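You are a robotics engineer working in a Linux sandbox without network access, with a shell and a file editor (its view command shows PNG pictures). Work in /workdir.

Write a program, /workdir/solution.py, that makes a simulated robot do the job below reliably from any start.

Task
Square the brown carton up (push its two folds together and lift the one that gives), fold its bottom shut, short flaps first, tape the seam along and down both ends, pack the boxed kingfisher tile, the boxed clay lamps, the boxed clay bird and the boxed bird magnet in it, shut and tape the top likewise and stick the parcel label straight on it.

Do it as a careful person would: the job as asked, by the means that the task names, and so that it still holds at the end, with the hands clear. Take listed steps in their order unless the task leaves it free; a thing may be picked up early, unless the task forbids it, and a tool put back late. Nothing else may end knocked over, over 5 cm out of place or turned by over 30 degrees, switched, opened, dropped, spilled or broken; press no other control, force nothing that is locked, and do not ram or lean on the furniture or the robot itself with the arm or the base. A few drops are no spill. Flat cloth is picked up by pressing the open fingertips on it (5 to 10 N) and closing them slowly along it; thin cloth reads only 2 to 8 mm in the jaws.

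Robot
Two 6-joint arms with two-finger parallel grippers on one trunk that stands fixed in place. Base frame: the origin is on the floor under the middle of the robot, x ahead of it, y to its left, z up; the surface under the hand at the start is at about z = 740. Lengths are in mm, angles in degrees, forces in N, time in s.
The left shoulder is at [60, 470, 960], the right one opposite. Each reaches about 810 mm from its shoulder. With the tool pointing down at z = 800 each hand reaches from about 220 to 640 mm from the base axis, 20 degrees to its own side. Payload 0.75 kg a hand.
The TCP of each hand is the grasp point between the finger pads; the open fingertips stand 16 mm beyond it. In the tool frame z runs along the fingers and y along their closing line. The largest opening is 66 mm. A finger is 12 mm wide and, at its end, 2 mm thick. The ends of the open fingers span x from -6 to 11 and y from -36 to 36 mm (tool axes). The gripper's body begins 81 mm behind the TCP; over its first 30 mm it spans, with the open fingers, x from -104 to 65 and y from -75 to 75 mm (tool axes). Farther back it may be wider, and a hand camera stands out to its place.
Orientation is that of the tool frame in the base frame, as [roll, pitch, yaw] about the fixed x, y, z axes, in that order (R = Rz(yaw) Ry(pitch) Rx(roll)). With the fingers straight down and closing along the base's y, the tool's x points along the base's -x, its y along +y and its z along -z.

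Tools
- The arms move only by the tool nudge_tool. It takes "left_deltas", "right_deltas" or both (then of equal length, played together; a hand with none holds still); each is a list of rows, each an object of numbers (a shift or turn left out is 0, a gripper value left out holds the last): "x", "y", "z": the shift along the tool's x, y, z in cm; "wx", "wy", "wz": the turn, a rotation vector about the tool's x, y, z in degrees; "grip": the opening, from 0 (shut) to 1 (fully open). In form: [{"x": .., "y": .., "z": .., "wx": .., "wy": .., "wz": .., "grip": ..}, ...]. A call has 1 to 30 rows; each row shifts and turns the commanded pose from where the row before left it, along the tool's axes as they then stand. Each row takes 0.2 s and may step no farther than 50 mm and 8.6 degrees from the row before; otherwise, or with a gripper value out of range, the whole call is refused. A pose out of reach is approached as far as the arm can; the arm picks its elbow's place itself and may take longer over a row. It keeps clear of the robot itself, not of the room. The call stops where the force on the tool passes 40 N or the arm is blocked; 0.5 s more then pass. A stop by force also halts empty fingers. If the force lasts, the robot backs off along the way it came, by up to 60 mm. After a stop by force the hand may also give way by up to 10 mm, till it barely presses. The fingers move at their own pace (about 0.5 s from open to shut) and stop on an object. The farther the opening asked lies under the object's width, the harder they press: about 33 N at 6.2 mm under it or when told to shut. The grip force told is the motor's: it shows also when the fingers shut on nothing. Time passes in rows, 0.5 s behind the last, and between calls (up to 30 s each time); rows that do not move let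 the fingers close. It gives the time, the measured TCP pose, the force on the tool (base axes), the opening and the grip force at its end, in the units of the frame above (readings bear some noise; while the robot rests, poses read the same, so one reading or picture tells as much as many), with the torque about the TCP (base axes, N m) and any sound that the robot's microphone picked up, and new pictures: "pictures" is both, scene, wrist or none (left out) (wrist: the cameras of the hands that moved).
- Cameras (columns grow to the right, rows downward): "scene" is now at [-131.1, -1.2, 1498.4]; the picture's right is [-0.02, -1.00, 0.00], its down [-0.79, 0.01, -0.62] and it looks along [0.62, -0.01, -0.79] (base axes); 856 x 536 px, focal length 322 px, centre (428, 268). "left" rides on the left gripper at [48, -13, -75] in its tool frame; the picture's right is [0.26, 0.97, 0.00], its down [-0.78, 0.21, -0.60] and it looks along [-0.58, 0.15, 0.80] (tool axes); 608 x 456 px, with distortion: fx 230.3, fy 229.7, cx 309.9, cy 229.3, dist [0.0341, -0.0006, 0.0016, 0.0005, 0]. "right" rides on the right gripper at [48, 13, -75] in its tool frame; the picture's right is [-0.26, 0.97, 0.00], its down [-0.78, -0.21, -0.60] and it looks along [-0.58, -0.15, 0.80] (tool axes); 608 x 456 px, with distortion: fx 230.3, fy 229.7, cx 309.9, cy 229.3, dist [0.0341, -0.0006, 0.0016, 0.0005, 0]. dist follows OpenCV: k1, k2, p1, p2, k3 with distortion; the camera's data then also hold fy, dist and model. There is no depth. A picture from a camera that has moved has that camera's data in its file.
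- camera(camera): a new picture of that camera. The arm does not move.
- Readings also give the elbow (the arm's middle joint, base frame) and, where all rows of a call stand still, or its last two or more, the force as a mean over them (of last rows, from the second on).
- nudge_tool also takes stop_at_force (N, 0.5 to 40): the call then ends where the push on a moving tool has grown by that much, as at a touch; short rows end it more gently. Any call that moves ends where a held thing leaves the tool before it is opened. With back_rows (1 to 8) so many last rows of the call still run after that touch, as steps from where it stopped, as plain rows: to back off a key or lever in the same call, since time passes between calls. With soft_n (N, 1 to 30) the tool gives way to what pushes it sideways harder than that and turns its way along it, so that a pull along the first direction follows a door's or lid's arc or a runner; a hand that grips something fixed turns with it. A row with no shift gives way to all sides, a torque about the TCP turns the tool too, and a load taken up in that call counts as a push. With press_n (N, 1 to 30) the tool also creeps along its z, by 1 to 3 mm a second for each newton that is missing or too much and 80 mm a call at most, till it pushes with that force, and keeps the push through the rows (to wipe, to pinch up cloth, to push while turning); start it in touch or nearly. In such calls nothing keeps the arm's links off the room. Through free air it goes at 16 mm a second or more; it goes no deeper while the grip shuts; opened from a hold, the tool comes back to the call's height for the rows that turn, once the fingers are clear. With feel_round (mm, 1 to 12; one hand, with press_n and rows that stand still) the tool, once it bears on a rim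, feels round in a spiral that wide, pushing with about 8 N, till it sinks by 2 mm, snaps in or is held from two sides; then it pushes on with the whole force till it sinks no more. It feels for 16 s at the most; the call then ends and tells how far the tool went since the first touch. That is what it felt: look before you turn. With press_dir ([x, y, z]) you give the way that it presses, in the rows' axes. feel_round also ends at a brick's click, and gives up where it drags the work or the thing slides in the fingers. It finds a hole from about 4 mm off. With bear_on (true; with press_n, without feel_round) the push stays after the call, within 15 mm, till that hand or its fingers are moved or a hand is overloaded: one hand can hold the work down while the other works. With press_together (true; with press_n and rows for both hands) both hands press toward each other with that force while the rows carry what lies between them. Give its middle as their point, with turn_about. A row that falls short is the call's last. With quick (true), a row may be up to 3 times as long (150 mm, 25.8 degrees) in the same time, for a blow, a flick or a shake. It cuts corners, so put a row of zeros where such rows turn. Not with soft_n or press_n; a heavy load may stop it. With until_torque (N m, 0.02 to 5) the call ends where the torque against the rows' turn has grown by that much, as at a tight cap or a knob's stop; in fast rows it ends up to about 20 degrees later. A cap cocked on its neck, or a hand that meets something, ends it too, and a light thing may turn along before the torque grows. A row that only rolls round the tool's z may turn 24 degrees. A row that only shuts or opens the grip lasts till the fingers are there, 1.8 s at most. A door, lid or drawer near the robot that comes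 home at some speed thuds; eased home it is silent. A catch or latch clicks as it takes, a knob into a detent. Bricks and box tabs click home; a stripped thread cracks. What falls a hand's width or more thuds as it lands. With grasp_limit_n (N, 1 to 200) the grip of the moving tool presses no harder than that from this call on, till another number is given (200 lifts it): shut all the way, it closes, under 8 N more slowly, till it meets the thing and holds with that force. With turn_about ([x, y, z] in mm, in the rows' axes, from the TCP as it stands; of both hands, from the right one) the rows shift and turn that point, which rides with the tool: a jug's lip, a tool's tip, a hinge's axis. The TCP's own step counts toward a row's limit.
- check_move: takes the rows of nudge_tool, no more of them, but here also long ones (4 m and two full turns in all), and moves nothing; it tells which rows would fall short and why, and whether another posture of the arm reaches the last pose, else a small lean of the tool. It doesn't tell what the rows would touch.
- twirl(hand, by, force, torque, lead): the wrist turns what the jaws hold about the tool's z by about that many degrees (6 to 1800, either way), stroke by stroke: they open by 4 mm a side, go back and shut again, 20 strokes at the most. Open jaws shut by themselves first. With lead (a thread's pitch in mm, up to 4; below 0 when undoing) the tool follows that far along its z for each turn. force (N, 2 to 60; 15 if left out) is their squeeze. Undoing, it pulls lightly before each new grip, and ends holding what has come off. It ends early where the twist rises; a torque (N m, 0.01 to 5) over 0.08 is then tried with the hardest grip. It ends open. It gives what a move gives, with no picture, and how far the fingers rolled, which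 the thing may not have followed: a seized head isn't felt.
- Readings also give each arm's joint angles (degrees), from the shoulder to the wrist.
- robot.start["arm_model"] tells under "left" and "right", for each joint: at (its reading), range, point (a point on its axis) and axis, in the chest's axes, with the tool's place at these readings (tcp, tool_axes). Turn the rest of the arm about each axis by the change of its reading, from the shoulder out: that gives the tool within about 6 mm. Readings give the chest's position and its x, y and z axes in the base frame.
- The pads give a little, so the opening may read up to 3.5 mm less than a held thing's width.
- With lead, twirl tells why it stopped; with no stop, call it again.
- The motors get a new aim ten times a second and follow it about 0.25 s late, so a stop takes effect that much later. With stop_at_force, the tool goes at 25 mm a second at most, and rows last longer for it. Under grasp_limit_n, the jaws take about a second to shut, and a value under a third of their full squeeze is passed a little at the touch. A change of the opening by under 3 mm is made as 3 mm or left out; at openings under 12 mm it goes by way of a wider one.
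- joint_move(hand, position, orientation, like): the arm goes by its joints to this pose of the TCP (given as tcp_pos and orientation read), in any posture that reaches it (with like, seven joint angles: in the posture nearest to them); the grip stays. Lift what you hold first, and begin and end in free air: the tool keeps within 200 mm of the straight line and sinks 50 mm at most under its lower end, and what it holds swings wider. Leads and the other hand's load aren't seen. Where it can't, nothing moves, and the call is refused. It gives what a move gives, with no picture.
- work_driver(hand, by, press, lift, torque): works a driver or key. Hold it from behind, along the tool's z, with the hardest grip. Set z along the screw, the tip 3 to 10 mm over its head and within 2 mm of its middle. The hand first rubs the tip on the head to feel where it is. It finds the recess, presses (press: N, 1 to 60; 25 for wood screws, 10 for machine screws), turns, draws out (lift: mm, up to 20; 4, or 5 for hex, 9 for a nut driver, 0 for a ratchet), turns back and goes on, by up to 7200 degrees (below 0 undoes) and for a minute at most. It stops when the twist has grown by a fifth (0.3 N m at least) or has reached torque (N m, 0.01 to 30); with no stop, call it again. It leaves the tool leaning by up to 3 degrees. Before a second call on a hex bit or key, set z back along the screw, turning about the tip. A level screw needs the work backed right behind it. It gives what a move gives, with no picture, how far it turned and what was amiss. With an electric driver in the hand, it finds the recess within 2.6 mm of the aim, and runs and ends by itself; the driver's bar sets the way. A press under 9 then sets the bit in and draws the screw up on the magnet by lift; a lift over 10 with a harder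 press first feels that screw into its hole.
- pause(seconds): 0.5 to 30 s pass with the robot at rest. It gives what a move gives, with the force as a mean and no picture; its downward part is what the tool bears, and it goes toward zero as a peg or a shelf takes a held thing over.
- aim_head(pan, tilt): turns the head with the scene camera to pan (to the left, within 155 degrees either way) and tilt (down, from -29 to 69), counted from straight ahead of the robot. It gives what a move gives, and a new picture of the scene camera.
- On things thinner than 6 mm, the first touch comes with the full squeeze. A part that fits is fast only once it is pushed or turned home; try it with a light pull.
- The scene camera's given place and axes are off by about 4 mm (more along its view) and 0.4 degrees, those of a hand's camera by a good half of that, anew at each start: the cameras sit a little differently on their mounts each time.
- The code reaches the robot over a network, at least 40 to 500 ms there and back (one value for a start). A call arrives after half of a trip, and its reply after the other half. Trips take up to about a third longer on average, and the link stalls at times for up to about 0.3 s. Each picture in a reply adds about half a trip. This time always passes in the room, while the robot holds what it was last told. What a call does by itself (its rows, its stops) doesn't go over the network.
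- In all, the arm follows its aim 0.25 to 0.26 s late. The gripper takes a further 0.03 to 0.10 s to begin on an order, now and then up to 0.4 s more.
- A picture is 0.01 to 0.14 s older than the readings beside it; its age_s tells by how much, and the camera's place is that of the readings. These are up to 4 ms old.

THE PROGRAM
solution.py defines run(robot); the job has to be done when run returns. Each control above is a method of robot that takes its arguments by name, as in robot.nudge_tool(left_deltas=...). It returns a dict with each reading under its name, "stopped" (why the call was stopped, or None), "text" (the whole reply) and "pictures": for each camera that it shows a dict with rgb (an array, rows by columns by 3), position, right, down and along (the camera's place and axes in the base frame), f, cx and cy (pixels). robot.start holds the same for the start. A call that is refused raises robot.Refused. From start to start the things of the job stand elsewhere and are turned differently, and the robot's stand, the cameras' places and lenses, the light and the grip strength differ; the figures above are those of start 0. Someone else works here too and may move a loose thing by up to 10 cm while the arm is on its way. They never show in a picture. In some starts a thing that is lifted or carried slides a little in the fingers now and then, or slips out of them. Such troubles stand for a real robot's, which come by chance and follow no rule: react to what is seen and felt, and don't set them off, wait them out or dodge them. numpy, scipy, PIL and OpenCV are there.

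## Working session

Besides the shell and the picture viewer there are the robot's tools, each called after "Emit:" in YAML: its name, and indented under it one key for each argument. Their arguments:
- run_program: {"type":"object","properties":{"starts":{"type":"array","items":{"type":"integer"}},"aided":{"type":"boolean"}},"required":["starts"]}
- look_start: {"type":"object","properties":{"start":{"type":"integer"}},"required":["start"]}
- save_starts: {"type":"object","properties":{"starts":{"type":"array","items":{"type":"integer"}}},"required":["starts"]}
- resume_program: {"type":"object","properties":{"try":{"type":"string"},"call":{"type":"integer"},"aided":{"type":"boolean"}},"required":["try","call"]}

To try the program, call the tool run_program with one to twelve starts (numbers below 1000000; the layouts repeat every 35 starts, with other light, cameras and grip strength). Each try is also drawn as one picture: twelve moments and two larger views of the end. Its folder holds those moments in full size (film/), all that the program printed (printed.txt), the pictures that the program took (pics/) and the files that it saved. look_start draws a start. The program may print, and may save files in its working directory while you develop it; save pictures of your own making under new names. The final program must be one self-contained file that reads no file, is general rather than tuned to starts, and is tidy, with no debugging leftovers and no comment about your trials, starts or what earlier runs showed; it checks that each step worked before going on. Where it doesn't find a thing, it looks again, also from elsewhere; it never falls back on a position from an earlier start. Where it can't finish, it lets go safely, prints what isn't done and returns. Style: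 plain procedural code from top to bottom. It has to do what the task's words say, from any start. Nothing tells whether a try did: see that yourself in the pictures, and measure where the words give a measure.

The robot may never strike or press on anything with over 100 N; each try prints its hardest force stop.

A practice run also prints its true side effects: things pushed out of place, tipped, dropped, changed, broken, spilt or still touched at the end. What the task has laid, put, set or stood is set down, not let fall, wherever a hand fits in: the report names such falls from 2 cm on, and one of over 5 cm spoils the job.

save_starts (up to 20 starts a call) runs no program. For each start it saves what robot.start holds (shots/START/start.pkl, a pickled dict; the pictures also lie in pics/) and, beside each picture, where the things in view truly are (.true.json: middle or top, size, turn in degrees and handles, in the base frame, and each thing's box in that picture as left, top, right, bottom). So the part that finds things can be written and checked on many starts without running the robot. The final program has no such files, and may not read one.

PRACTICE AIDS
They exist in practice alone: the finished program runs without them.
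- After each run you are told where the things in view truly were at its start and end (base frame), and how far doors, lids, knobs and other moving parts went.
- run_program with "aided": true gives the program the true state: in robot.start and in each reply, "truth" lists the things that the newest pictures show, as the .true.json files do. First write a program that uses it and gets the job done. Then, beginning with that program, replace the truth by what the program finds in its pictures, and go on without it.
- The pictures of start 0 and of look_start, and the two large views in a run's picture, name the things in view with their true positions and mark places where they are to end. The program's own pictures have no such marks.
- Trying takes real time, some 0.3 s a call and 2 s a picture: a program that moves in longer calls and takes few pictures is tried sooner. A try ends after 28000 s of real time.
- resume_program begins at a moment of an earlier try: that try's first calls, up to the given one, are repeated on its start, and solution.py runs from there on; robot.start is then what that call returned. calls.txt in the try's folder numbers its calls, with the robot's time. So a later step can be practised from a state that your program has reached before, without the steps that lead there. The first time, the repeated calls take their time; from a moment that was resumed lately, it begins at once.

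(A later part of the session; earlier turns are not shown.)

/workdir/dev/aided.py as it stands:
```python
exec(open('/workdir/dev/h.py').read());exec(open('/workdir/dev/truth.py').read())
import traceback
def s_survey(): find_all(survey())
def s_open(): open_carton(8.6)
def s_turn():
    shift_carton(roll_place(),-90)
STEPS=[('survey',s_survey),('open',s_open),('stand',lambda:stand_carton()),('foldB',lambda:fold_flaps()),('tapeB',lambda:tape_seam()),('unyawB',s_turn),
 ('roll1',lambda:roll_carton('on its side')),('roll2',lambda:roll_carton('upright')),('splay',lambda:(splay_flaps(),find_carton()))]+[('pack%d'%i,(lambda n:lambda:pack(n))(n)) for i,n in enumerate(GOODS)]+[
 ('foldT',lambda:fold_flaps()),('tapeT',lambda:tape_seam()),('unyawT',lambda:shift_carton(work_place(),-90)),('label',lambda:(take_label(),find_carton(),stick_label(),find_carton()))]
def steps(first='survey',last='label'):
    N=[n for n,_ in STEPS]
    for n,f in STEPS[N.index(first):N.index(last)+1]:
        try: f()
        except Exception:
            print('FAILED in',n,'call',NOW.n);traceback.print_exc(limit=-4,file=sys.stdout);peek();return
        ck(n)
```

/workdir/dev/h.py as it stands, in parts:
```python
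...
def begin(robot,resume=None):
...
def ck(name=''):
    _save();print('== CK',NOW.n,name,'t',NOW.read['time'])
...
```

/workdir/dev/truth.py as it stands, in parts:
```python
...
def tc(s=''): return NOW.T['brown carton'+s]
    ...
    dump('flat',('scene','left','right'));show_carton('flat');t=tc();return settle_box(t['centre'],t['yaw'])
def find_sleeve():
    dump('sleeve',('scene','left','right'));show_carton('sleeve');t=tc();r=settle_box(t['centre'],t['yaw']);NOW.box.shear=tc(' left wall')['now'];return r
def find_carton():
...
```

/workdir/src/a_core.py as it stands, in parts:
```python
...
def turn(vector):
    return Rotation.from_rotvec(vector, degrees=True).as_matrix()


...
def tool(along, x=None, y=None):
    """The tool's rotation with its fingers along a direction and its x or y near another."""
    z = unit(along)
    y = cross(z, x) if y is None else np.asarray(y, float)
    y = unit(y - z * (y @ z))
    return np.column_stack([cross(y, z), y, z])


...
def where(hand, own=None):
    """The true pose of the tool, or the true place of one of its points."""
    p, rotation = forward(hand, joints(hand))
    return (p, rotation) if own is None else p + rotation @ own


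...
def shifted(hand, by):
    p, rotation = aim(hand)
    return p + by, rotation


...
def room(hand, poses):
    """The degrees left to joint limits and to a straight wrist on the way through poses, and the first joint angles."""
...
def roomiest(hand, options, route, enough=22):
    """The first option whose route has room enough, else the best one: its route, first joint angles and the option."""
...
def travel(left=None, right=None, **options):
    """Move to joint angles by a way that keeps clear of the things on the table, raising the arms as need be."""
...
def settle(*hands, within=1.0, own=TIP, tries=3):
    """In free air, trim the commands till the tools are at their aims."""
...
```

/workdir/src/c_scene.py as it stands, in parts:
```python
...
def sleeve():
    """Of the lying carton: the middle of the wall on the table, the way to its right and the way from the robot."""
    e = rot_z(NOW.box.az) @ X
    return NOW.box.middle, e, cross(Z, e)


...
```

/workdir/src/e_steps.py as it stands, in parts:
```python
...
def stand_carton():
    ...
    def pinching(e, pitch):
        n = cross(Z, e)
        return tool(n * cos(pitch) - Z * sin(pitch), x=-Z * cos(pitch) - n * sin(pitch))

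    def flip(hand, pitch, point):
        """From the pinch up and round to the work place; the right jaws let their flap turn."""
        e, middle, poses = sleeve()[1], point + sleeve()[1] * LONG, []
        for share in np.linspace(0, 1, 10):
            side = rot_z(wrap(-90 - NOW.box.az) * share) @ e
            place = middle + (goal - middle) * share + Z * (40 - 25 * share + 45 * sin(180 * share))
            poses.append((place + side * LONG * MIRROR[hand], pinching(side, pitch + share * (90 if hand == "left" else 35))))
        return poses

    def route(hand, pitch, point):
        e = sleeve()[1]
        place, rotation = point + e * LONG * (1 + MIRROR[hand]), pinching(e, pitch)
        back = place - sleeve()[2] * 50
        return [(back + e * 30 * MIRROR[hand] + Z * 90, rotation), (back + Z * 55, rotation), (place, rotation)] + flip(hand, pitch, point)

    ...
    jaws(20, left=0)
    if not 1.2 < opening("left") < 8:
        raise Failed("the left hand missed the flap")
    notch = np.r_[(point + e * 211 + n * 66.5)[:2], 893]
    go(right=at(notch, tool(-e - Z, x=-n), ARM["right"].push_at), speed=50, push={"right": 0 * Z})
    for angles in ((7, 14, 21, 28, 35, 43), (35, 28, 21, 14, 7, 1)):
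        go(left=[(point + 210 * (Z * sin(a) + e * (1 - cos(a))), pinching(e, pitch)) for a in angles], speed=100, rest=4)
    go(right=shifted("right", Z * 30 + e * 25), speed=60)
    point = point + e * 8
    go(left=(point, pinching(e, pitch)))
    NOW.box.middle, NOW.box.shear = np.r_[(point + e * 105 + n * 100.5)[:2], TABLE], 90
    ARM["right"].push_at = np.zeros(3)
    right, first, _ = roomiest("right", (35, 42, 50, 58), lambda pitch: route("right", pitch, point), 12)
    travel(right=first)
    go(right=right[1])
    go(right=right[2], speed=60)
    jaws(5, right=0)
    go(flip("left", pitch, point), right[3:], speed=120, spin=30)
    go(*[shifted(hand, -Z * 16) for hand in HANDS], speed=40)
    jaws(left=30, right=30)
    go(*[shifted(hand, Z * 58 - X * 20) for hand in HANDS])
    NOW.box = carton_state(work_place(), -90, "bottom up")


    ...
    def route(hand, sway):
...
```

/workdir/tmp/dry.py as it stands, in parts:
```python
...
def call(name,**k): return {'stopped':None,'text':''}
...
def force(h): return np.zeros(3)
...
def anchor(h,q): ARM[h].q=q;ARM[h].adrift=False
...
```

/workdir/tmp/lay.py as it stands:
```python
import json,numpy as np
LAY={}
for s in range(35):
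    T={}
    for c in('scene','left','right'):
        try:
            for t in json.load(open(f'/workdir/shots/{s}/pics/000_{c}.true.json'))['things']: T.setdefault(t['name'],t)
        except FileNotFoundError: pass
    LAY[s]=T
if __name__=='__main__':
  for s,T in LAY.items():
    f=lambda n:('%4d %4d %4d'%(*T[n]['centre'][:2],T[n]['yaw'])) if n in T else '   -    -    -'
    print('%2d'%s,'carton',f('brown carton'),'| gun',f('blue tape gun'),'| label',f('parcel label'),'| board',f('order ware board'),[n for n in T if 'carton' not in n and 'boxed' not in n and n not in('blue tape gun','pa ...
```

```bash
cd /workdir; python3 - <<'E'
s=open('src/e_steps.py').read()
s=s.replace('''pitch + share * (90 if hand == "left" else 35))''','''pitch + share * (min(90, 127 - pitch) if hand == "left" else 35))''')
s=s.replace("go(*[shifted(hand, Z * 58 - X * 20) for hand in HANDS])","go(*[(aim(hand)[0] + Z * 58 - X * 20, turn(-Y * 10) @ aim(hand)[1]) for hand in HANDS])")
s=s.replace('''    point = point + e * 8
    go(left=(point, pinching(e, pitch)))
''','''    point = point + e * max(8, (point + e * 2 * LONG)[1] - 80)
    go(left=(point, pinching(e, pitch)), speed=60)
''')
s=s.replace('''    right, first, _ = roomiest("right", (35, 42, 50, 58), lambda pitch: route("right", pitch, point), 12)''','''    find_sleeve()
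    right, first, _ = roomiest("right", (35, 42, 50, 58), lambda pitch: route("right", pitch, point), 12)''')
open('src/e_steps.py','w').write(s)
E
python3 tmp/dry.py 4 15 10 20 30 2 26 34 24 1 | cut -c1-200
cat > solution.py <<'E'
exec(open('/workdir/dev/aided.py').read())
def run(robot):
    begin(robot);steps()
E
```

```text
4 [415.  11.] 2s [] stand:l=4[ 77.  31. 106. -58.  56. 125.] pack2:l=6[ 19.   8. 127.   0.  44. 169.] label:r=4[  2.  -8. 155. -40.   4. -46.]
15 [410.  95.] 2s [] stand:l=3[ 73.  20. 128. -70.  48. 136.]
10 [418. 206.] 2s [] 
20 [435.  39.] 2s [] label:r=5[  12.  -31.  173.   35.   -9. -120.]
30 [466. 204.] 2s [] stand:r=6[ 74.  64.  39. -41.  75.  91.]
2 [426. 198.] 2s [] 
26 [468. 175.] 2s [] 
34 [449. 169.] 2s [] 
24 [399. 105.] 2s [] stand:l=1[ 71.  16. 136. -79.  43. 139.]
1 [426. 110.] 2s [] 
```

Emit:
run_program:
  starts: [1,4,7,30]
  aided: true

```text
start 1: the program ran to its end; ended at 91 s after 67 calls; force stops 0; side effects: sh carton right is still touched; sh carton left bottom is still touched; picture: runs/066_start1/film.png
truly, at the start (base frame, mm): brown carton middle [426.0, 110.0, 742.0], turned -88.0 degrees; boxed kingfisher tile middle [507.0, 516.0, 765.0], turned 157.0 degrees; brown carton inside top [382.0, 109.0, 818.0], turned -88.0 degrees; boxed clay lamps middle [310.0, 370.0, 767.0], turned 96.0 degrees; boxed clay bird middle [347.0, 485.0, 770.0], turned -3.0 degrees; boxed bird magnet middle [396.0, 339.0, 763.0], turned 55.0 degrees; parcel label middle [429.0, -378.0, 827.0], turned -92.0 degrees; brown carton back bottom flap middle [343.0, -43.0, 751.0], turned to 0.0 degrees (shut 90.0, open 0.0); brown carton back wall middle [432.0, -40.0, 751.0], turned to 178.0 degrees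 (shut 90.0, open 0.0); brown carton front bottom flap middle [338.0, 107.0, 742.0], turned to 0.0 degrees (shut 90.0, open 0.0); brown carton left bottom flap middle [340.0, 137.0, 748.0], turned to 0.0 degrees (shut 90.0, open 0.0); brown carton left wall middle [425.0, 140.0, 748.0], turned to 2.0 degrees (shut 90.0, open 0.0); brown carton back top flap middle [521.0, -36.0, 751.0], turned to 0.0 degrees (shut 90.0, open 0.0); brown carton front top flap middle [515.0, 114.0, 742.0], turned to 0.0 degrees (shut 90.0, open 0.0); brown carton left top flap middle [510.0, 144.0, 748.0], turned to 0.0 degrees (shut 90.0, open 0.0); order ware board middle [430.0, 384.0, 746.0], turned -88.0 degrees
truly, at the end (base frame, mm): brown carton middle [428.0, 131.0, 742.0], turned -90.0 degrees; boxed kingfisher tile middle [507.0, 516.0, 765.0], turned 157.0 degrees; brown carton inside top [383.0, 131.0, 819.0], turned -90.0 degrees; boxed clay lamps middle [310.0, 371.0, 767.0], turned 96.0 degrees; boxed clay bird middle [347.0, 486.0, 770.0], turned -3.0 degrees; boxed bird magnet middle [396.0, 340.0, 763.0], turned 54.0 degrees; parcel label middle [429.0, -378.0, 827.0], turned -92.0 degrees; brown carton left bottom flap middle [343.0, 227.0, 818.0], turned to -1.7 degrees (shut 90.0, open 0.0); brown carton left wall middle [428.0, 225.0, 818.0], turned to 80.2 degrees (shut 90.0, open 0.0); brown carton back wall middle [428.0, 106.0, 893.0], turned to 99.8 degrees (shut 90.0, open 0.0); brown carton back bottom flap middle [339.0, 106.0, 893.0], turned to 0.0 degrees (shut 90.0, open 0.0); brown carton right wall middle [427.0, 12.0, 817.0], turned to 80.2 degrees (shut 90.0, open 0.0); brown carton right bottom flap middle [343.0, 12.0, 817.0], turned to -0.0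 degrees (shut 90.0, open 0.0); brown carton front bottom flap middle [339.0, 132.0, 742.0], turned to 0.5 degrees (shut 90.0, open 0.0); brown carton back top flap middle [516.0, 106.0, 894.0], turned to 0.0 degrees (shut 90.0, open 0.0); brown carton right top flap middle [512.0, 11.0, 817.0], turned to -0.0 degrees (shut 90.0, open 0.0)
truly, parts that move: brown carton back bottom flap turns from 90 (shut) to 0 (open) degrees: 0 at the start, 0 to 0 on the way, 0 at the end; brown carton back wall turns from 90 (shut) to 0 (open) degrees: 178 at the start, 99.8 to 178 on the way, 99.8 at the end; brown carton front bottom flap turns from 90 (shut) to 0 (open) degrees: 0 at the start, 0 to 0.5 on the way, 0.5 at the end; brown carton left bottom flap turns from 90 (shut) to 0 (open) degrees: 0 at the start, -1.7 to 1.8 on the way, -1.7 at the end; brown carton left wall turns from 90 (shut) to 0 (open) degrees: 2 at the start, 2 to 80.2 on the way, 80.2 at the end; brown carton back top flap turns from 90 (shut) to 0 (open) degrees: 0 at the start, 0 to 0 on the way, 0 at the end; brown carton front top flap turns from 90 (shut) to 0 (open) degrees: 0 at the start, 0 to 0.1 on the way, 0.1 at the end; brown carton left top flap turns from 90 (shut) to 0 (open) degrees: 0 at the start, 0 to 0 on the way, 0 at the end
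calib px 0.23 n 490 z peaks [749.5 738.5 739.5 737.5] [12 10  8  6] [array([-0.2, -0.1,  0.2,  0.5, -0.8, -2.6]), array([-0.2,  0.3, -0.1,  0.7, -0.8,  1.7])]
== CK 28 survey t 34.2
 33 flat lW=2 tilt 0 at [426. 110.] az -88 off [0. 0.] 0.0
== CK 54 open t 75.7
 59 sleeve lB=2 lW=76 tilt 0 at [427. 139.] az -90 off [ 1. 29.] -2.0
 63 sleeve lB=2 lW=76 tilt 0 at [427. 139.] az -90 off [0. 0.] 0.0
FAILED in stand call 66
Traceback (most recent call last):
  File "<string>", line 13, in steps
  File "<string>", line 7, in <lambda>
  File "/workdir/src/e_steps.py", line 98, in stand_carton
    raise Failed("the left hand missed the flap")
<run_path>.Failed: the left hand missed the flap
 67 LOOK s bW=101.2 lB=-1 lW=78.9 rW=78.9 C [428 134 742] yaw -90 tilt 0

start 4: the program ran to its end; ended at 81 s after 58 calls; force stops 0; side effects: none; picture: runs/066_start4/film.png
truly, at the start (base frame, mm): brown carton middle [415.0, 11.0, 742.0], turned -81.0 degrees; boxed kingfisher tile middle [318.0, 200.0, 765.0], turned -107.0 degrees; brown carton inside top [371.0, 4.0, 818.0], turned -81.0 degrees; boxed clay lamps middle [581.0, 234.0, 767.0], turned -30.0 degrees; boxed clay bird middle [355.0, 369.0, 770.0], turned 150.0 degrees; boxed bird magnet middle [455.0, 370.0, 763.0], turned 63.0 degrees; parcel label middle [432.0, -473.0, 827.0], turned -93.0 degrees; brown carton back bottom flap middle [352.0, -151.0, 751.0], turned to 0.0 degrees (shut 90.0, open 0.0); brown carton front bottom flap middle [327.0, -3.0, 742.0], turned to 0.0 degrees (shut 90.0, open 0.0); brown carton left bottom flap middle [326.0, 27.0, 748.0], turned to 0.0 degrees (shut 90.0, open 0.0); brown carton back wall middle [439.0, -136.0, 751.0], turned to 178.0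 degrees (shut 90.0, open 0.0); brown carton left wall middle [410.0, 41.0, 748.0], turned to 2.0 degrees (shut 90.0, open 0.0); brown carton back top flap middle [527.0, -122.0, 751.0], turned to 0.0 degrees (shut 90.0, open 0.0); order ware board middle [445.0, 301.0, 746.0], turned -86.0 degrees; brown carton front top flap middle [502.0, 26.0, 742.0], turned to 0.0 degrees (shut 90.0, open 0.0); brown carton left top flap middle [494.0, 55.0, 748.0], turned to 0.0 degrees (shut 90.0, open 0.0)
truly, at the end (base frame, mm): brown carton middle [418.0, -4.0, 742.0], turned -81.0 degrees; boxed kingfisher tile middle [318.0, 200.0, 765.0], turned -107.0 degrees; brown carton inside top [374.0, -10.0, 818.0], turned -81.0 degrees; boxed clay lamps middle [581.0, 234.0, 767.0], turned -30.0 degrees; boxed clay bird middle [355.0, 369.0, 770.0], turned 150.0 degrees; boxed bird magnet middle [455.0, 370.0, 763.0], turned 63.0 degrees; parcel label middle [432.0, -477.0, 827.0], turned -92.0 degrees; brown carton left bottom flap middle [330.0, 13.0, 748.0], turned to 0.0 degrees (shut 90.0, open 0.0); brown carton front bottom flap middle [330.0, -17.0, 742.0], turned to 0.0 degrees (shut 90.0, open 0.0); brown carton left wall middle [414.0, 26.0, 748.0], turned to 2.0 degrees (shut 90.0, open 0.0); brown carton back wall middle [441.0, -152.0, 751.0], turned to 178.0 degrees (shut 90.0, open 0.0); brown carton back bottom flap middle [353.0, -165.0, 751.0], turned to 0.0 degrees (shut 90.0, open 0.0); brown carton back top flap middle [529.0, -139.0, 751.0], turned to 0.0 degrees (shut 90.0, open 0.0); brown carton front top flap middle [506.0, 10.0, 742.0], turned to 0.0 degrees (shut 90.0, open 0.0); brown carton left top flap middle [498.0, 39.0, 748.0], turned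 to 0.0 degrees (shut 90.0, open 0.0); blue tape gun middle [427.0, -351.0, 781.0], turned -7.0 degrees
truly, parts that move: brown carton back bottom flap turns from 90 (shut) to 0 (open) degrees: 0 at the start, 0 to 0 on the way, 0 at the end; brown carton front bottom flap turns from 90 (shut) to 0 (open) degrees: 0 at the start, 0 to 0 on the way, 0 at the end; brown carton left bottom flap turns from 90 (shut) to 0 (open) degrees: 0 at the start, 0 to 0 on the way, 0 at the end; brown carton back wall turns from 90 (shut) to 0 (open) degrees: 178 at the start, 178 to 178 on the way, 178 at the end; brown carton left wall turns from 90 (shut) to 0 (open) degrees: 2 at the start, 2 to 2 on the way, 2 at the end; brown carton back top flap turns from 90 (shut) to 0 (open) degrees: 0 at the start, 0 to 0 on the way, 0 at the end; brown carton front top flap turns from 90 (shut) to 0 (open) degrees: 0 at the start, 0 to 0 on the way, 0 at the end; brown carton left top flap turns from 90 (shut) to 0 (open) degrees: 0 at the start, 0 to 0 on the way, 0 at the end
calib px 0.30 n 427 z peaks [739.5 740.5 738.5 744.5] [14 10  9  7] [array([ 0.3,  0.1,  0.2, -0.9,  1.1, -1.3]), array([-0.6, -0.2,  0.2,  1.7,  1.3,  3.4])]
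== CK 28 survey t 34.9
 33 flat lW=2 tilt 0 at [415.  11.] az -81 off [0. 0.] 0.0
== CK 51 open t 73.3
 56 sleeve lW=2 tilt 0 at [418.  -4.] az -81 off [  3. -15.] 0.0
 57 SHORT ["left hand out of reach, approached as far as the arm can: row 3 (row 3: the arm would meet the robot's body; short by 3.0 mm and 0.0 degrees)"]
FAILED in stand call 57
Traceback (most recent call last):
  File "/workdir/src/e_steps.py", line 92, in stand_carton
    close_in(lambda: go(left=route("left", pitch, flap_grip())[1]), find_sleeve, 12)
    ~~~~~~~~^^^^^^^^^^^^^^^^^^^^^^^^^^^^^^^^^^^^^^^^^^^^^^^^^^^^^^^^^^^^^^^^^^^^^^^^
  File "/workdir/src/e_steps.py", line 8, in close_in
    hover()
    ~~~~~^^
  File "/workdir/src/e_steps.py", line 92, in <lambda>
    close_in(lambda: go(left=route("left", pitch, flap_grip())[1]), find_sleeve, 12)
                     ~~^^^^^^^^^^^^^^^^^^^^^^^^^^^^^^^^^^^^^^^^^^^
  File "/workdir/src/a_core.py", line 292, in go
    raise Failed("a move was stopped: " + NOW.stop)
<run_path>.Failed: a move was stopped: short
 58 LOOK s bW=178 lW=2 C [418  -4 742] yaw -81 tilt 0

start 7: the program ran to its end; ended at 108 s after 66 calls; force stops 0; side effects: sh carton left bottom is still touched; picture: runs/066_start7/film.png
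truly, at the start (base frame, mm): brown carton middle [479.0, 98.0, 742.0], turned -104.0 degrees; boxed kingfisher tile middle [388.0, 498.0, 765.0], turned -99.0 degrees; brown carton inside top [436.0, 108.0, 818.0], turned -104.0 degrees; boxed clay lamps middle [518.0, 531.0, 766.0], turned 93.0 degrees; boxed clay bird middle [389.0, 405.0, 770.0], turned -10.0 degrees; boxed bird magnet middle [573.0, 275.0, 763.0], turned 34.0 degrees; parcel label middle [469.0, -381.0, 827.0], turned -92.0 degrees; brown carton back bottom flap middle [358.0, -27.0, 751.0], turned to 0.0 degrees (shut 90.0, open 0.0); brown carton back wall middle [444.0, -48.0, 751.0], turned to 178.0 degrees (shut 90.0, open 0.0); order ware board middle [482.0, 386.0, 746.0], turned -87.0 degrees; brown carton front bottom flap middle [393.0, 118.0, 742.0], turned to 0.0 degrees (shut 90.0, open 0.0); brown carton left bottom flap middle [404.0, 147.0, 748.0], turned to 0.0 degrees (shut 90.0, open 0.0); brown carton back top flap middle [531.0, -69.0, 751.0], turned to 0.0 degrees (shut 90.0, open 0.0); brown carton left wall middle [486.0, 127.0, 748.0], turned to 2.0 degrees (shut 90.0, open 0.0); brown carton front top flap middle [566.0, 77.0, 742.0], turned to 0.0 degrees (shut 90.0, open 0.0); brown carton left top flap middle [569.0, 107.0, 748.0], turned to 0.0 degrees (shut 90.0, open 0.0)
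truly, at the end (base frame, mm): brown carton middle [472.0, 70.0, 742.0], turned -96.0 degrees; brown carton inside top [428.0, 75.0, 818.0], turned -96.0 degrees; boxed clay lamps middle [518.0, 531.0, 766.0], turned 93.0 degrees; boxed clay bird middle [389.0, 405.0, 770.0], turned -10.0 degrees; boxed bird magnet middle [573.0, 275.0, 763.0], turned 34.0 degrees; parcel label middle [470.0, -388.0, 827.0], turned -94.0 degrees; brown carton left bottom flap middle [391.0, 110.0, 748.0], turned to 0.4 degrees (shut 90.0, open 0.0); brown carton front bottom flap middle [384.0, 80.0, 742.0], turned to -0.0 degrees (shut 90.0, open 0.0); brown carton left wall middle [475.0, 100.0, 748.0], turned to 2.0 degrees (shut 90.0, open 0.0); brown carton back bottom flap middle [367.0, -69.0, 751.0], turned to 0.0 degrees (shut 90.0, open 0.0); brown carton left top flap middle [560.0, 91.0, 748.0], turned to 0.0 degrees (shut 90.0, open 0.0); brown carton front top flap middle [560.0, 60.0, 742.0], turned to 0.0 degrees (shut 90.0, open 0.0); brown carton back wall middle [455.0, -79.0, 751.0], turned to 178.0 degrees (shut 90.0, open 0.0); brown carton right bottom flap middle [368.0, -99.0, 744.0], turned to -0.0 degrees (shut 90.0, open 0.0); brown carton back top flap middle [544.0, -89.0, 751.0], turned to 0.1 degrees (shut 90.0, open 0.0); order ware board middle [482.0, 386.0, 746.0], turned -87.0 degrees
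truly, parts that move: brown carton back bottom flap turns from 90 (shut) to 0 (open) degrees: 0 at the start, 0 to 0 on the way, 0 at the end; brown carton back wall turns from 90 (shut) to 0 (open) degrees: 178 at the start, 178 to 178 on the way, 178 at the end; brown carton front bottom flap turns from 90 (shut) to 0 (open) degrees: 0 at the start, 0 to 0 on the way, -0 at the end; brown carton left bottom flap turns from 90 (shut) to 0 (open) degrees: 0 at the start, 0 to 0.4 on the way, 0.4 at the end; brown carton back top flap turns from 90 (shut) to 0 (open) degrees: 0 at the start, 0 to 0.1 on the way, 0.1 at the end; brown carton left wall turns from 90 (shut) to 0 (open) degrees: 2 at the start, 2 to 2 on the way, 2 at the end; brown carton front top flap turns from 90 (shut) to 0 (open) degrees: 0 at the start, 0 to 0 on the way, 0 at the end; brown carton left top flap turns from 90 (shut) to 0 (open) degrees: 0 at the start, 0 to 0 on the way, 0 at the end
calib px 0.27 n 346 z peaks [750.5 749.5 736.5 738.5] [13 11  9  8] [array([ 0.3, -0. ,  0.3,  0. , -2.2, -3. ]), array([-0.8,  0.3, -0.1,  1.4, -0.2, -0.7])]
== CK 28 survey t 41.9
 33 flat lW=2 tilt 0 at [479.  98.] az -104 off [0. 0.] 0.0
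== CK 54 open t 89.5
 59 sleeve lW=2 tilt 0 at [472.  70.] az -96 off [ -7. -28.] 8.0
 63 sleeve lW=2 tilt 0 at [472.  70.] az -96 off [0. 0.] 0.0
FAILED in stand call 65
Traceback (most recent call last):
  File "<string>", line 13, in steps
  File "<string>", line 7, in <lambda>
  File "/workdir/src/e_steps.py", line 98, in stand_carton
    raise Failed("the left hand missed the flap")
<run_path>.Failed: the left hand missed the flap
 66 LOOK s bW=178 lW=2 C [472  70 742] yaw -96 tilt 0

start 30: the program ran to its end; ended at 69 s after 46 calls; force stops 0; side effects: sh carton back is still touched; sh carton left is still touched; picture: runs/066_start30/film.png
truly, at the start (base frame, mm): brown carton middle [466.0, 204.0, 742.0], turned -97.0 degrees; boxed kingfisher tile middle [390.0, 388.0, 765.0], turned 34.0 degrees; brown carton inside top [421.0, 210.0, 818.0], turned -97.0 degrees; boxed clay lamps middle [608.0, 396.0, 767.0], turned 79.0 degrees; boxed clay bird middle [591.0, 508.0, 770.0], turned -9.0 degrees; boxed bird magnet middle [490.0, 583.0, 763.0], turned -17.0 degrees; parcel label middle [482.0, -274.0, 827.0], turned -93.0 degrees; brown carton back bottom flap middle [359.0, 67.0, 751.0], turned to 0.0 degrees (shut 90.0, open 0.0); brown carton back wall middle [447.0, 55.0, 751.0], turned to 178.0 degrees (shut 90.0, open 0.0); brown carton front bottom flap middle [378.0, 215.0, 742.0], turned to 0.0 degrees (shut 90.0, open 0.0); order ware board middle [463.0, 478.0, 746.0], turned -88.0 degrees; brown carton left bottom flap middle [385.0, 245.0, 748.0], turned to 0.0 degrees (shut 90.0, open 0.0); brown carton back top flap middle [535.0, 44.0, 751.0], turned to 0.0 degrees (shut 90.0, open 0.0); blue tape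 gun middle [483.0, -141.0, 781.0], turned -3.0 degrees; brown carton left wall middle [469.0, 234.0, 748.0], turned to 2.0 degrees (shut 90.0, open 0.0); packing ware board middle [481.0, -208.0, 746.0], turned -93.0 degrees
truly, at the end (base frame, mm): brown carton middle [464.0, 198.0, 742.0], turned -99.0 degrees; boxed kingfisher tile middle [390.0, 388.0, 765.0], turned 34.0 degrees; brown carton inside top [420.0, 205.0, 819.0], turned -99.0 degrees; boxed clay lamps middle [608.0, 396.0, 767.0], turned 79.0 degrees; boxed clay bird middle [591.0, 508.0, 770.0], turned -9.0 degrees; boxed bird magnet middle [490.0, 583.0, 763.0], turned -17.0 degrees; parcel label middle [482.0, -274.0, 827.0], turned -93.0 degrees; brown carton back wall middle [440.0, 50.0, 752.0], turned to 178.0 degrees (shut 90.0, open 0.0); brown carton left wall middle [469.0, 228.0, 749.0], turned to 2.0 degrees (shut 90.0, open 0.0); brown carton left bottom flap middle [385.0, 241.0, 749.0], turned to 0.0 degrees (shut 90.0, open 0.0); brown carton back bottom flap middle [352.0, 64.0, 752.0], turned to 0.0 degrees (shut 90.0, open 0.0); brown carton front bottom flap middle [376.0, 212.0, 742.0], turned to 0.0 degrees (shut 90.0, open 0.0); brown carton back top flap middle [527.0, 35.0, 752.0], turned to 0.0 degrees (shut 90.0, open 0.0); brown carton left top flap middle [553.0, 214.0, 749.0], turned to 0.0 degrees (shut 90.0, open 0.0); order ware board middle [463.0, 478.0, 746.0], turned -88.0 degrees; blue tape gun middle [483.0, -141.0, 781.0], turned -3.0 degrees
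truly, parts that move: brown carton back bottom flap turns from 90 (shut) to 0 (open) degrees: 0 at the start, 0 to 0 on the way, 0 at the end; brown carton back wall turns from 90 (shut) to 0 (open) degrees: 178 at the start, 178 to 178 on the way, 178 at the end; brown carton front bottom flap turns from 90 (shut) to 0 (open) degrees: 0 at the start, 0 to 0 on the way, 0 at the end; brown carton left bottom flap turns from 90 (shut) to 0 (open) degrees: 0 at the start, 0 to 0 on the way, 0 at the end; brown carton back top flap turns from 90 (shut) to 0 (open) degrees: 0 at the start, 0 to 0 on the way, 0 at the end; brown carton left wall turns from 90 (shut) to 0 (open) degrees: 2 at the start, 2 to 2 on the way, 2 at the end; brown carton left top flap turns from 90 (shut) to 0 (open) degrees: 0 at the start, 0 to 0 on the way, 0 at the end; brown carton front top flap turns from 90 (shut) to 0 (open) degrees: 0 at the start, 0 to 0 on the way, 0 at the end
calib px 0.27 n 303 z peaks [752.5 740.5 739.5 741.5] [18 16  9  6] [array([ 0.3, -0.1,  0.2, -1.2,  0.2, -0.6]), array([-0.1,  0.3, -0.5,  0.9,  0.7, -0. ])]
== CK 28 survey t 39.2
 33 flat lW=2 tilt 0 at [466. 204.] az -97 off [0. 0.] 0.0
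 45 STOPPED stopped in row 5 (right hand): the arm was blocked (hand on something outside); the commanded pose is now the measured one
FAILED in open call 45
Traceback (most recent call last):
  File "<string>", line 4, in s_open
  File "/workdir/src/e_steps.py", line 50, in open_carton
    raise_wall(angle, push)
    ~~~~~~~~~~^^^^^^^^^^^^^
  File "/workdir/src/e_steps.py", line 46, in raise_wall
    go(aim("left") if stop else None, lifter(hinge + 150 * wall + e * 4 * (angle > 70), 18 + 0.3 * angle),
    ~~^^^^^^^^^^^^^^^^^^^^^^^^^^^^^^^^^^^^^^^^^^^^^^^^^^^^^^^^^^^^^^^^^^^^^^^^^^^^^^^^^^^^^^^^^^^^^^^^^^^^
  File "/workdir/src/a_core.py", line 292, in go
    raise Failed("a move was stopped: " + NOW.stop)
<run_path>.Failed: a move was stopped: stopped in row 5 (right hand): the arm was blocked (hand on something outside); the commanded pose is now the measured one
 46 LOOK s bW=178 lW=2 C [464 198 742] yaw -99 tilt 0
```

```bash
cd /workdir; ls runs | tail -4; for d in $(ls -d runs/* | tail -4); do echo "## $d"; cut -c1-170 $d/printed.txt; done
```

```text
066_start1
066_start30
066_start4
066_start7
## runs/066_start1
calib px 0.23 n 490 z peaks [749.5 738.5 739.5 737.5] [12 10  8  6] [array([-0.2, -0.1,  0.2,  0.5, -0.8, -2.6]), array([-0.2,  0.3, -0.1,  0.7, -0.8,  1.7])]
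== CK 28 survey t 34.2
 33 flat lW=2 tilt 0 at [426. 110.] az -88 off [0. 0.] 0.0
== CK 54 open t 75.7
 59 sleeve lB=2 lW=76 tilt 0 at [427. 139.] az -90 off [ 1. 29.] -2.0
 63 sleeve lB=2 lW=76 tilt 0 at [427. 139.] az -90 off [0. 0.] 0.0
FAILED in stand call 66
Traceback (most recent call last):
  File "<string>", line 13, in steps
  File "<string>", line 7, in <lambda>
  File "/workdir/src/e_steps.py", line 98, in stand_carton
    raise Failed("the left hand missed the flap")
<run_path>.Failed: the left hand missed the flap
 67 LOOK s bW=101.2 lB=-1 lW=78.9 rW=78.9 C [428 134 742] yaw -90 tilt 0
## runs/066_start30
calib px 0.27 n 303 z peaks [752.5 740.5 739.5 741.5] [18 16  9  6] [array([ 0.3, -0.1,  0.2, -1.2,  0.2, -0.6]), array([-0.1,  0.3, -0.5,  0.9,  0.7, -0. ])]
== CK 28 survey t 39.2
 33 flat lW=2 tilt 0 at [466. 204.] az -97 off [0. 0.] 0.0
 45 STOPPED stopped in row 5 (right hand): the arm was blocked (hand on something outside); the commanded pose is now the measured one
FAILED in open call 45
Traceback (most recent call last):
  File "<string>", line 4, in s_open
  File "/workdir/src/e_steps.py", line 50, in open_carton
    raise_wall(angle, push)
    ~~~~~~~~~~^^^^^^^^^^^^^
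  File "/workdir/src/e_steps.py", line 46, in raise_wall
    go(aim("left") if stop else None, lifter(hinge + 150 * wall + e * 4 * (angle > 70), 18 + 0.3 * angle),
    ~~^^^^^^^^^^^^^^^^^^^^^^^^^^^^^^^^^^^^^^^^^^^^^^^^^^^^^^^^^^^^^^^^^^^^^^^^^^^^^^^^^^^^^^^^^^^^^^^^^^^^
  File "/workdir/src/a_core.py", line 292, in go
    raise Failed("a move was stopped: " + NOW.stop)
<run_path>.Failed: a move was stopped: stopped in row 5 (right hand): the arm was blocked (hand on something outside); the commanded pose is now the measured one
 46 LOOK s bW=178 lW=2 C [464 198 742] yaw -99 tilt 0
## runs/066_start4
calib px 0.30 n 427 z peaks [739.5 740.5 738.5 744.5] [14 10  9  7] [array([ 0.3,  0.1,  0.2, -0.9,  1.1, -1.3]), array([-0.6, -0.2,  0.2,  1.7,  1.3,  3.4])]
== CK 28 survey t 34.9
 33 flat lW=2 tilt 0 at [415.  11.] az -81 off [0. 0.] 0.0
== CK 51 open t 73.3
 56 sleeve lW=2 tilt 0 at [418.  -4.] az -81 off [  3. -15.] 0.0
 57 SHORT ["left hand out of reach, approached as far as the arm can: row 3 (row 3: the arm would meet the robot's body; short by 3.0 mm and 0.0 degrees)"]
FAILED in stand call 57
Traceback (most recent call last):
  File "/workdir/src/e_steps.py", line 92, in stand_carton
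    close_in(lambda: go(left=route("left", pitch, flap_grip())[1]), find_sleeve, 12)
    ~~~~~~~~^^^^^^^^^^^^^^^^^^^^^^^^^^^^^^^^^^^^^^^^^^^^^^^^^^^^^^^^^^^^^^^^^^^^^^^^
  File "/workdir/src/e_steps.py", line 8, in close_in
    hover()
    ~~~~~^^
  File "/workdir/src/e_steps.py", line 92, in <lambda>
    close_in(lambda: go(left=route("left", pitch, flap_grip())[1]), find_sleeve, 12)
                     ~~^^^^^^^^^^^^^^^^^^^^^^^^^^^^^^^^^^^^^^^^^^^
  File "/workdir/src/a_core.py", line 292, in go
    raise Failed("a move was stopped: " + NOW.stop)
<run_path>.Failed: a move was stopped: short
 58 LOOK s bW=178 lW=2 C [418  -4 742] yaw -81 tilt 0
## runs/066_start7
calib px 0.27 n 346 z peaks [750.5 749.5 736.5 738.5] [13 11  9  8] [array([ 0.3, -0. ,  0.3,  0. , -2.2, -3. ]), array([-0.8,  0.3, -0.1,  1.4, -0.2, -0.7])]
== CK 28 survey t 41.9
 33 flat lW=2 tilt 0 at [479.  98.] az -104 off [0. 0.] 0.0
== CK 54 open t 89.5
 59 sleeve lW=2 tilt 0 at [472.  70.] az -96 off [ -7. -28.] 8.0
 63 sleeve lW=2 tilt 0 at [472.  70.] az -96 off [0. 0.] 0.0
FAILED in stand call 65
Traceback (most recent call last):
  File "<string>", line 13, in steps
  File "<string>", line 7, in <lambda>
  File "/workdir/src/e_steps.py", line 98, in stand_carton
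    raise Failed("the left hand missed the flap")
<run_path>.Failed: the left hand missed the flap
 66 LOOK s bW=178 lW=2 C [472  70 742] yaw -96 tilt 0
```

```bash
cd /workdir
cat > solution.py <<'E'
exec(open('/workdir/dev/aided.py').read())
def run(robot):
    begin(robot);s_survey();ck()
    corner, edge = np.array([6, 0, 16.0]), np.array([0, -33, 16.0])
    ARM["left"].push_at, ARM["right"].push_at = corner, edge
    def lifter(point, tilt):
        _, e, n = sleeve()
        return at(point, tool(-e * sin(tilt) - Z * cos(tilt), x=-n), edge)
    def at_folds(out, left_up, right_up):
        c, e, n = sleeve()
        return (at(c - e * (105 + out) - n * 35 + Z * left_up, tool(e * sin(20) - Z * cos(20), x=e), corner),
                lifter(c + e * (255 + out) - n * 35 + Z * right_up, 18))
    def st(look=True):
        c,e,n=sleeve();l,r=where('left',corner)-c,where('right',edge)-c;s='[%.1f/%.1f %.1f/%.1f F%.0f,%.0f %.0f,%.0f'%(l@e+105,l[2],r@e-255,r[2],force('left')@e,force('left')[2],force('right')@e,force('right')[2])
        if look: call('camera',camera='right');s+=' W%g t%g z%g'%(tc(' left wall')['now'] if tc(' left wall')['n']==NOW.n else 180-tc(' back wall')['now'],tc()['tilt'],tc(' back wall')['centre'][2])
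        return s+']'
    travel(*[room(hand, [a, b])[1] for hand, a, b in zip(HANDS, at_folds(8,150,150), at_folds(6,40,40))], grip={"left": 0, "right": 66})
    for H in (10.5,9,7.5,6,3):
      try:
        call('camera',camera='scene');t=tc();NOW.box.middle=np.r_[t['centre'][:2],TABLE];NOW.box.az=t['yaw'];c,e,n=sleeve()
        go(*at_folds(7, 20, 18),push={'left':0*Z,'right':0*Z})
        go(*at_folds(6, 4.1, .8), speed=30, push={"left": -3 * Z,'right':-3*Z},rest=3)
        z0=where('right',edge)[2]-TABLE-.8;out='H%g z0 %.1f'%(H,z0)
        go(right=at_folds(5,0,H+z0+3)[1],push={'right':0*Z},speed=30)
        for o in (3,0.5):
            go(*at_folds(o, 4.1, H+z0), speed=20)
            for k in range(3):
                dz=where('right',edge)[2]-TABLE-H-z0
                if abs(dz)<.5: break
                settle('right',own=edge,within=.1,tries=1)
        out+=st(False);P=8
        for k in range(4):
            go(aim("left"), aim("right"), push={"left": e * P - 5 * Z, "right": -e * P});F=(force('right')-force('left'))@e/2
            if F>27: break
            P+=min(10,(30-F)*.8)
        out+=' P%.0f'%P+st()
        hinge = c + 105 * e - 35 * n + 3.5 * Z;p0=aim('right')
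        for up in (8,16,24):
            go(aim('left'),(p0[0]+Z*up-e*up*up/600,p0[1]),speed=30);out+=st()
        go(aim('left'),(p0[0]+Z*6,p0[1]),speed=30,push={'left':e*8-5*Z,'right':-e*8});go(aim('left'),p0,speed=30,push={'left':0*Z,'right':0*Z})
      except Failed as x: out+=' STOP'
      print(out)
      go(shifted('left',-e*6),shifted('right',e*6),push={'left':0*Z,'right':0*Z},speed=30);go(shifted('left',Z*25),shifted('right',Z*25))
      for h in HANDS:
          if ARM[h].adrift: anchor(h,ARM[h].q)
E
```

```text
(no output)
```

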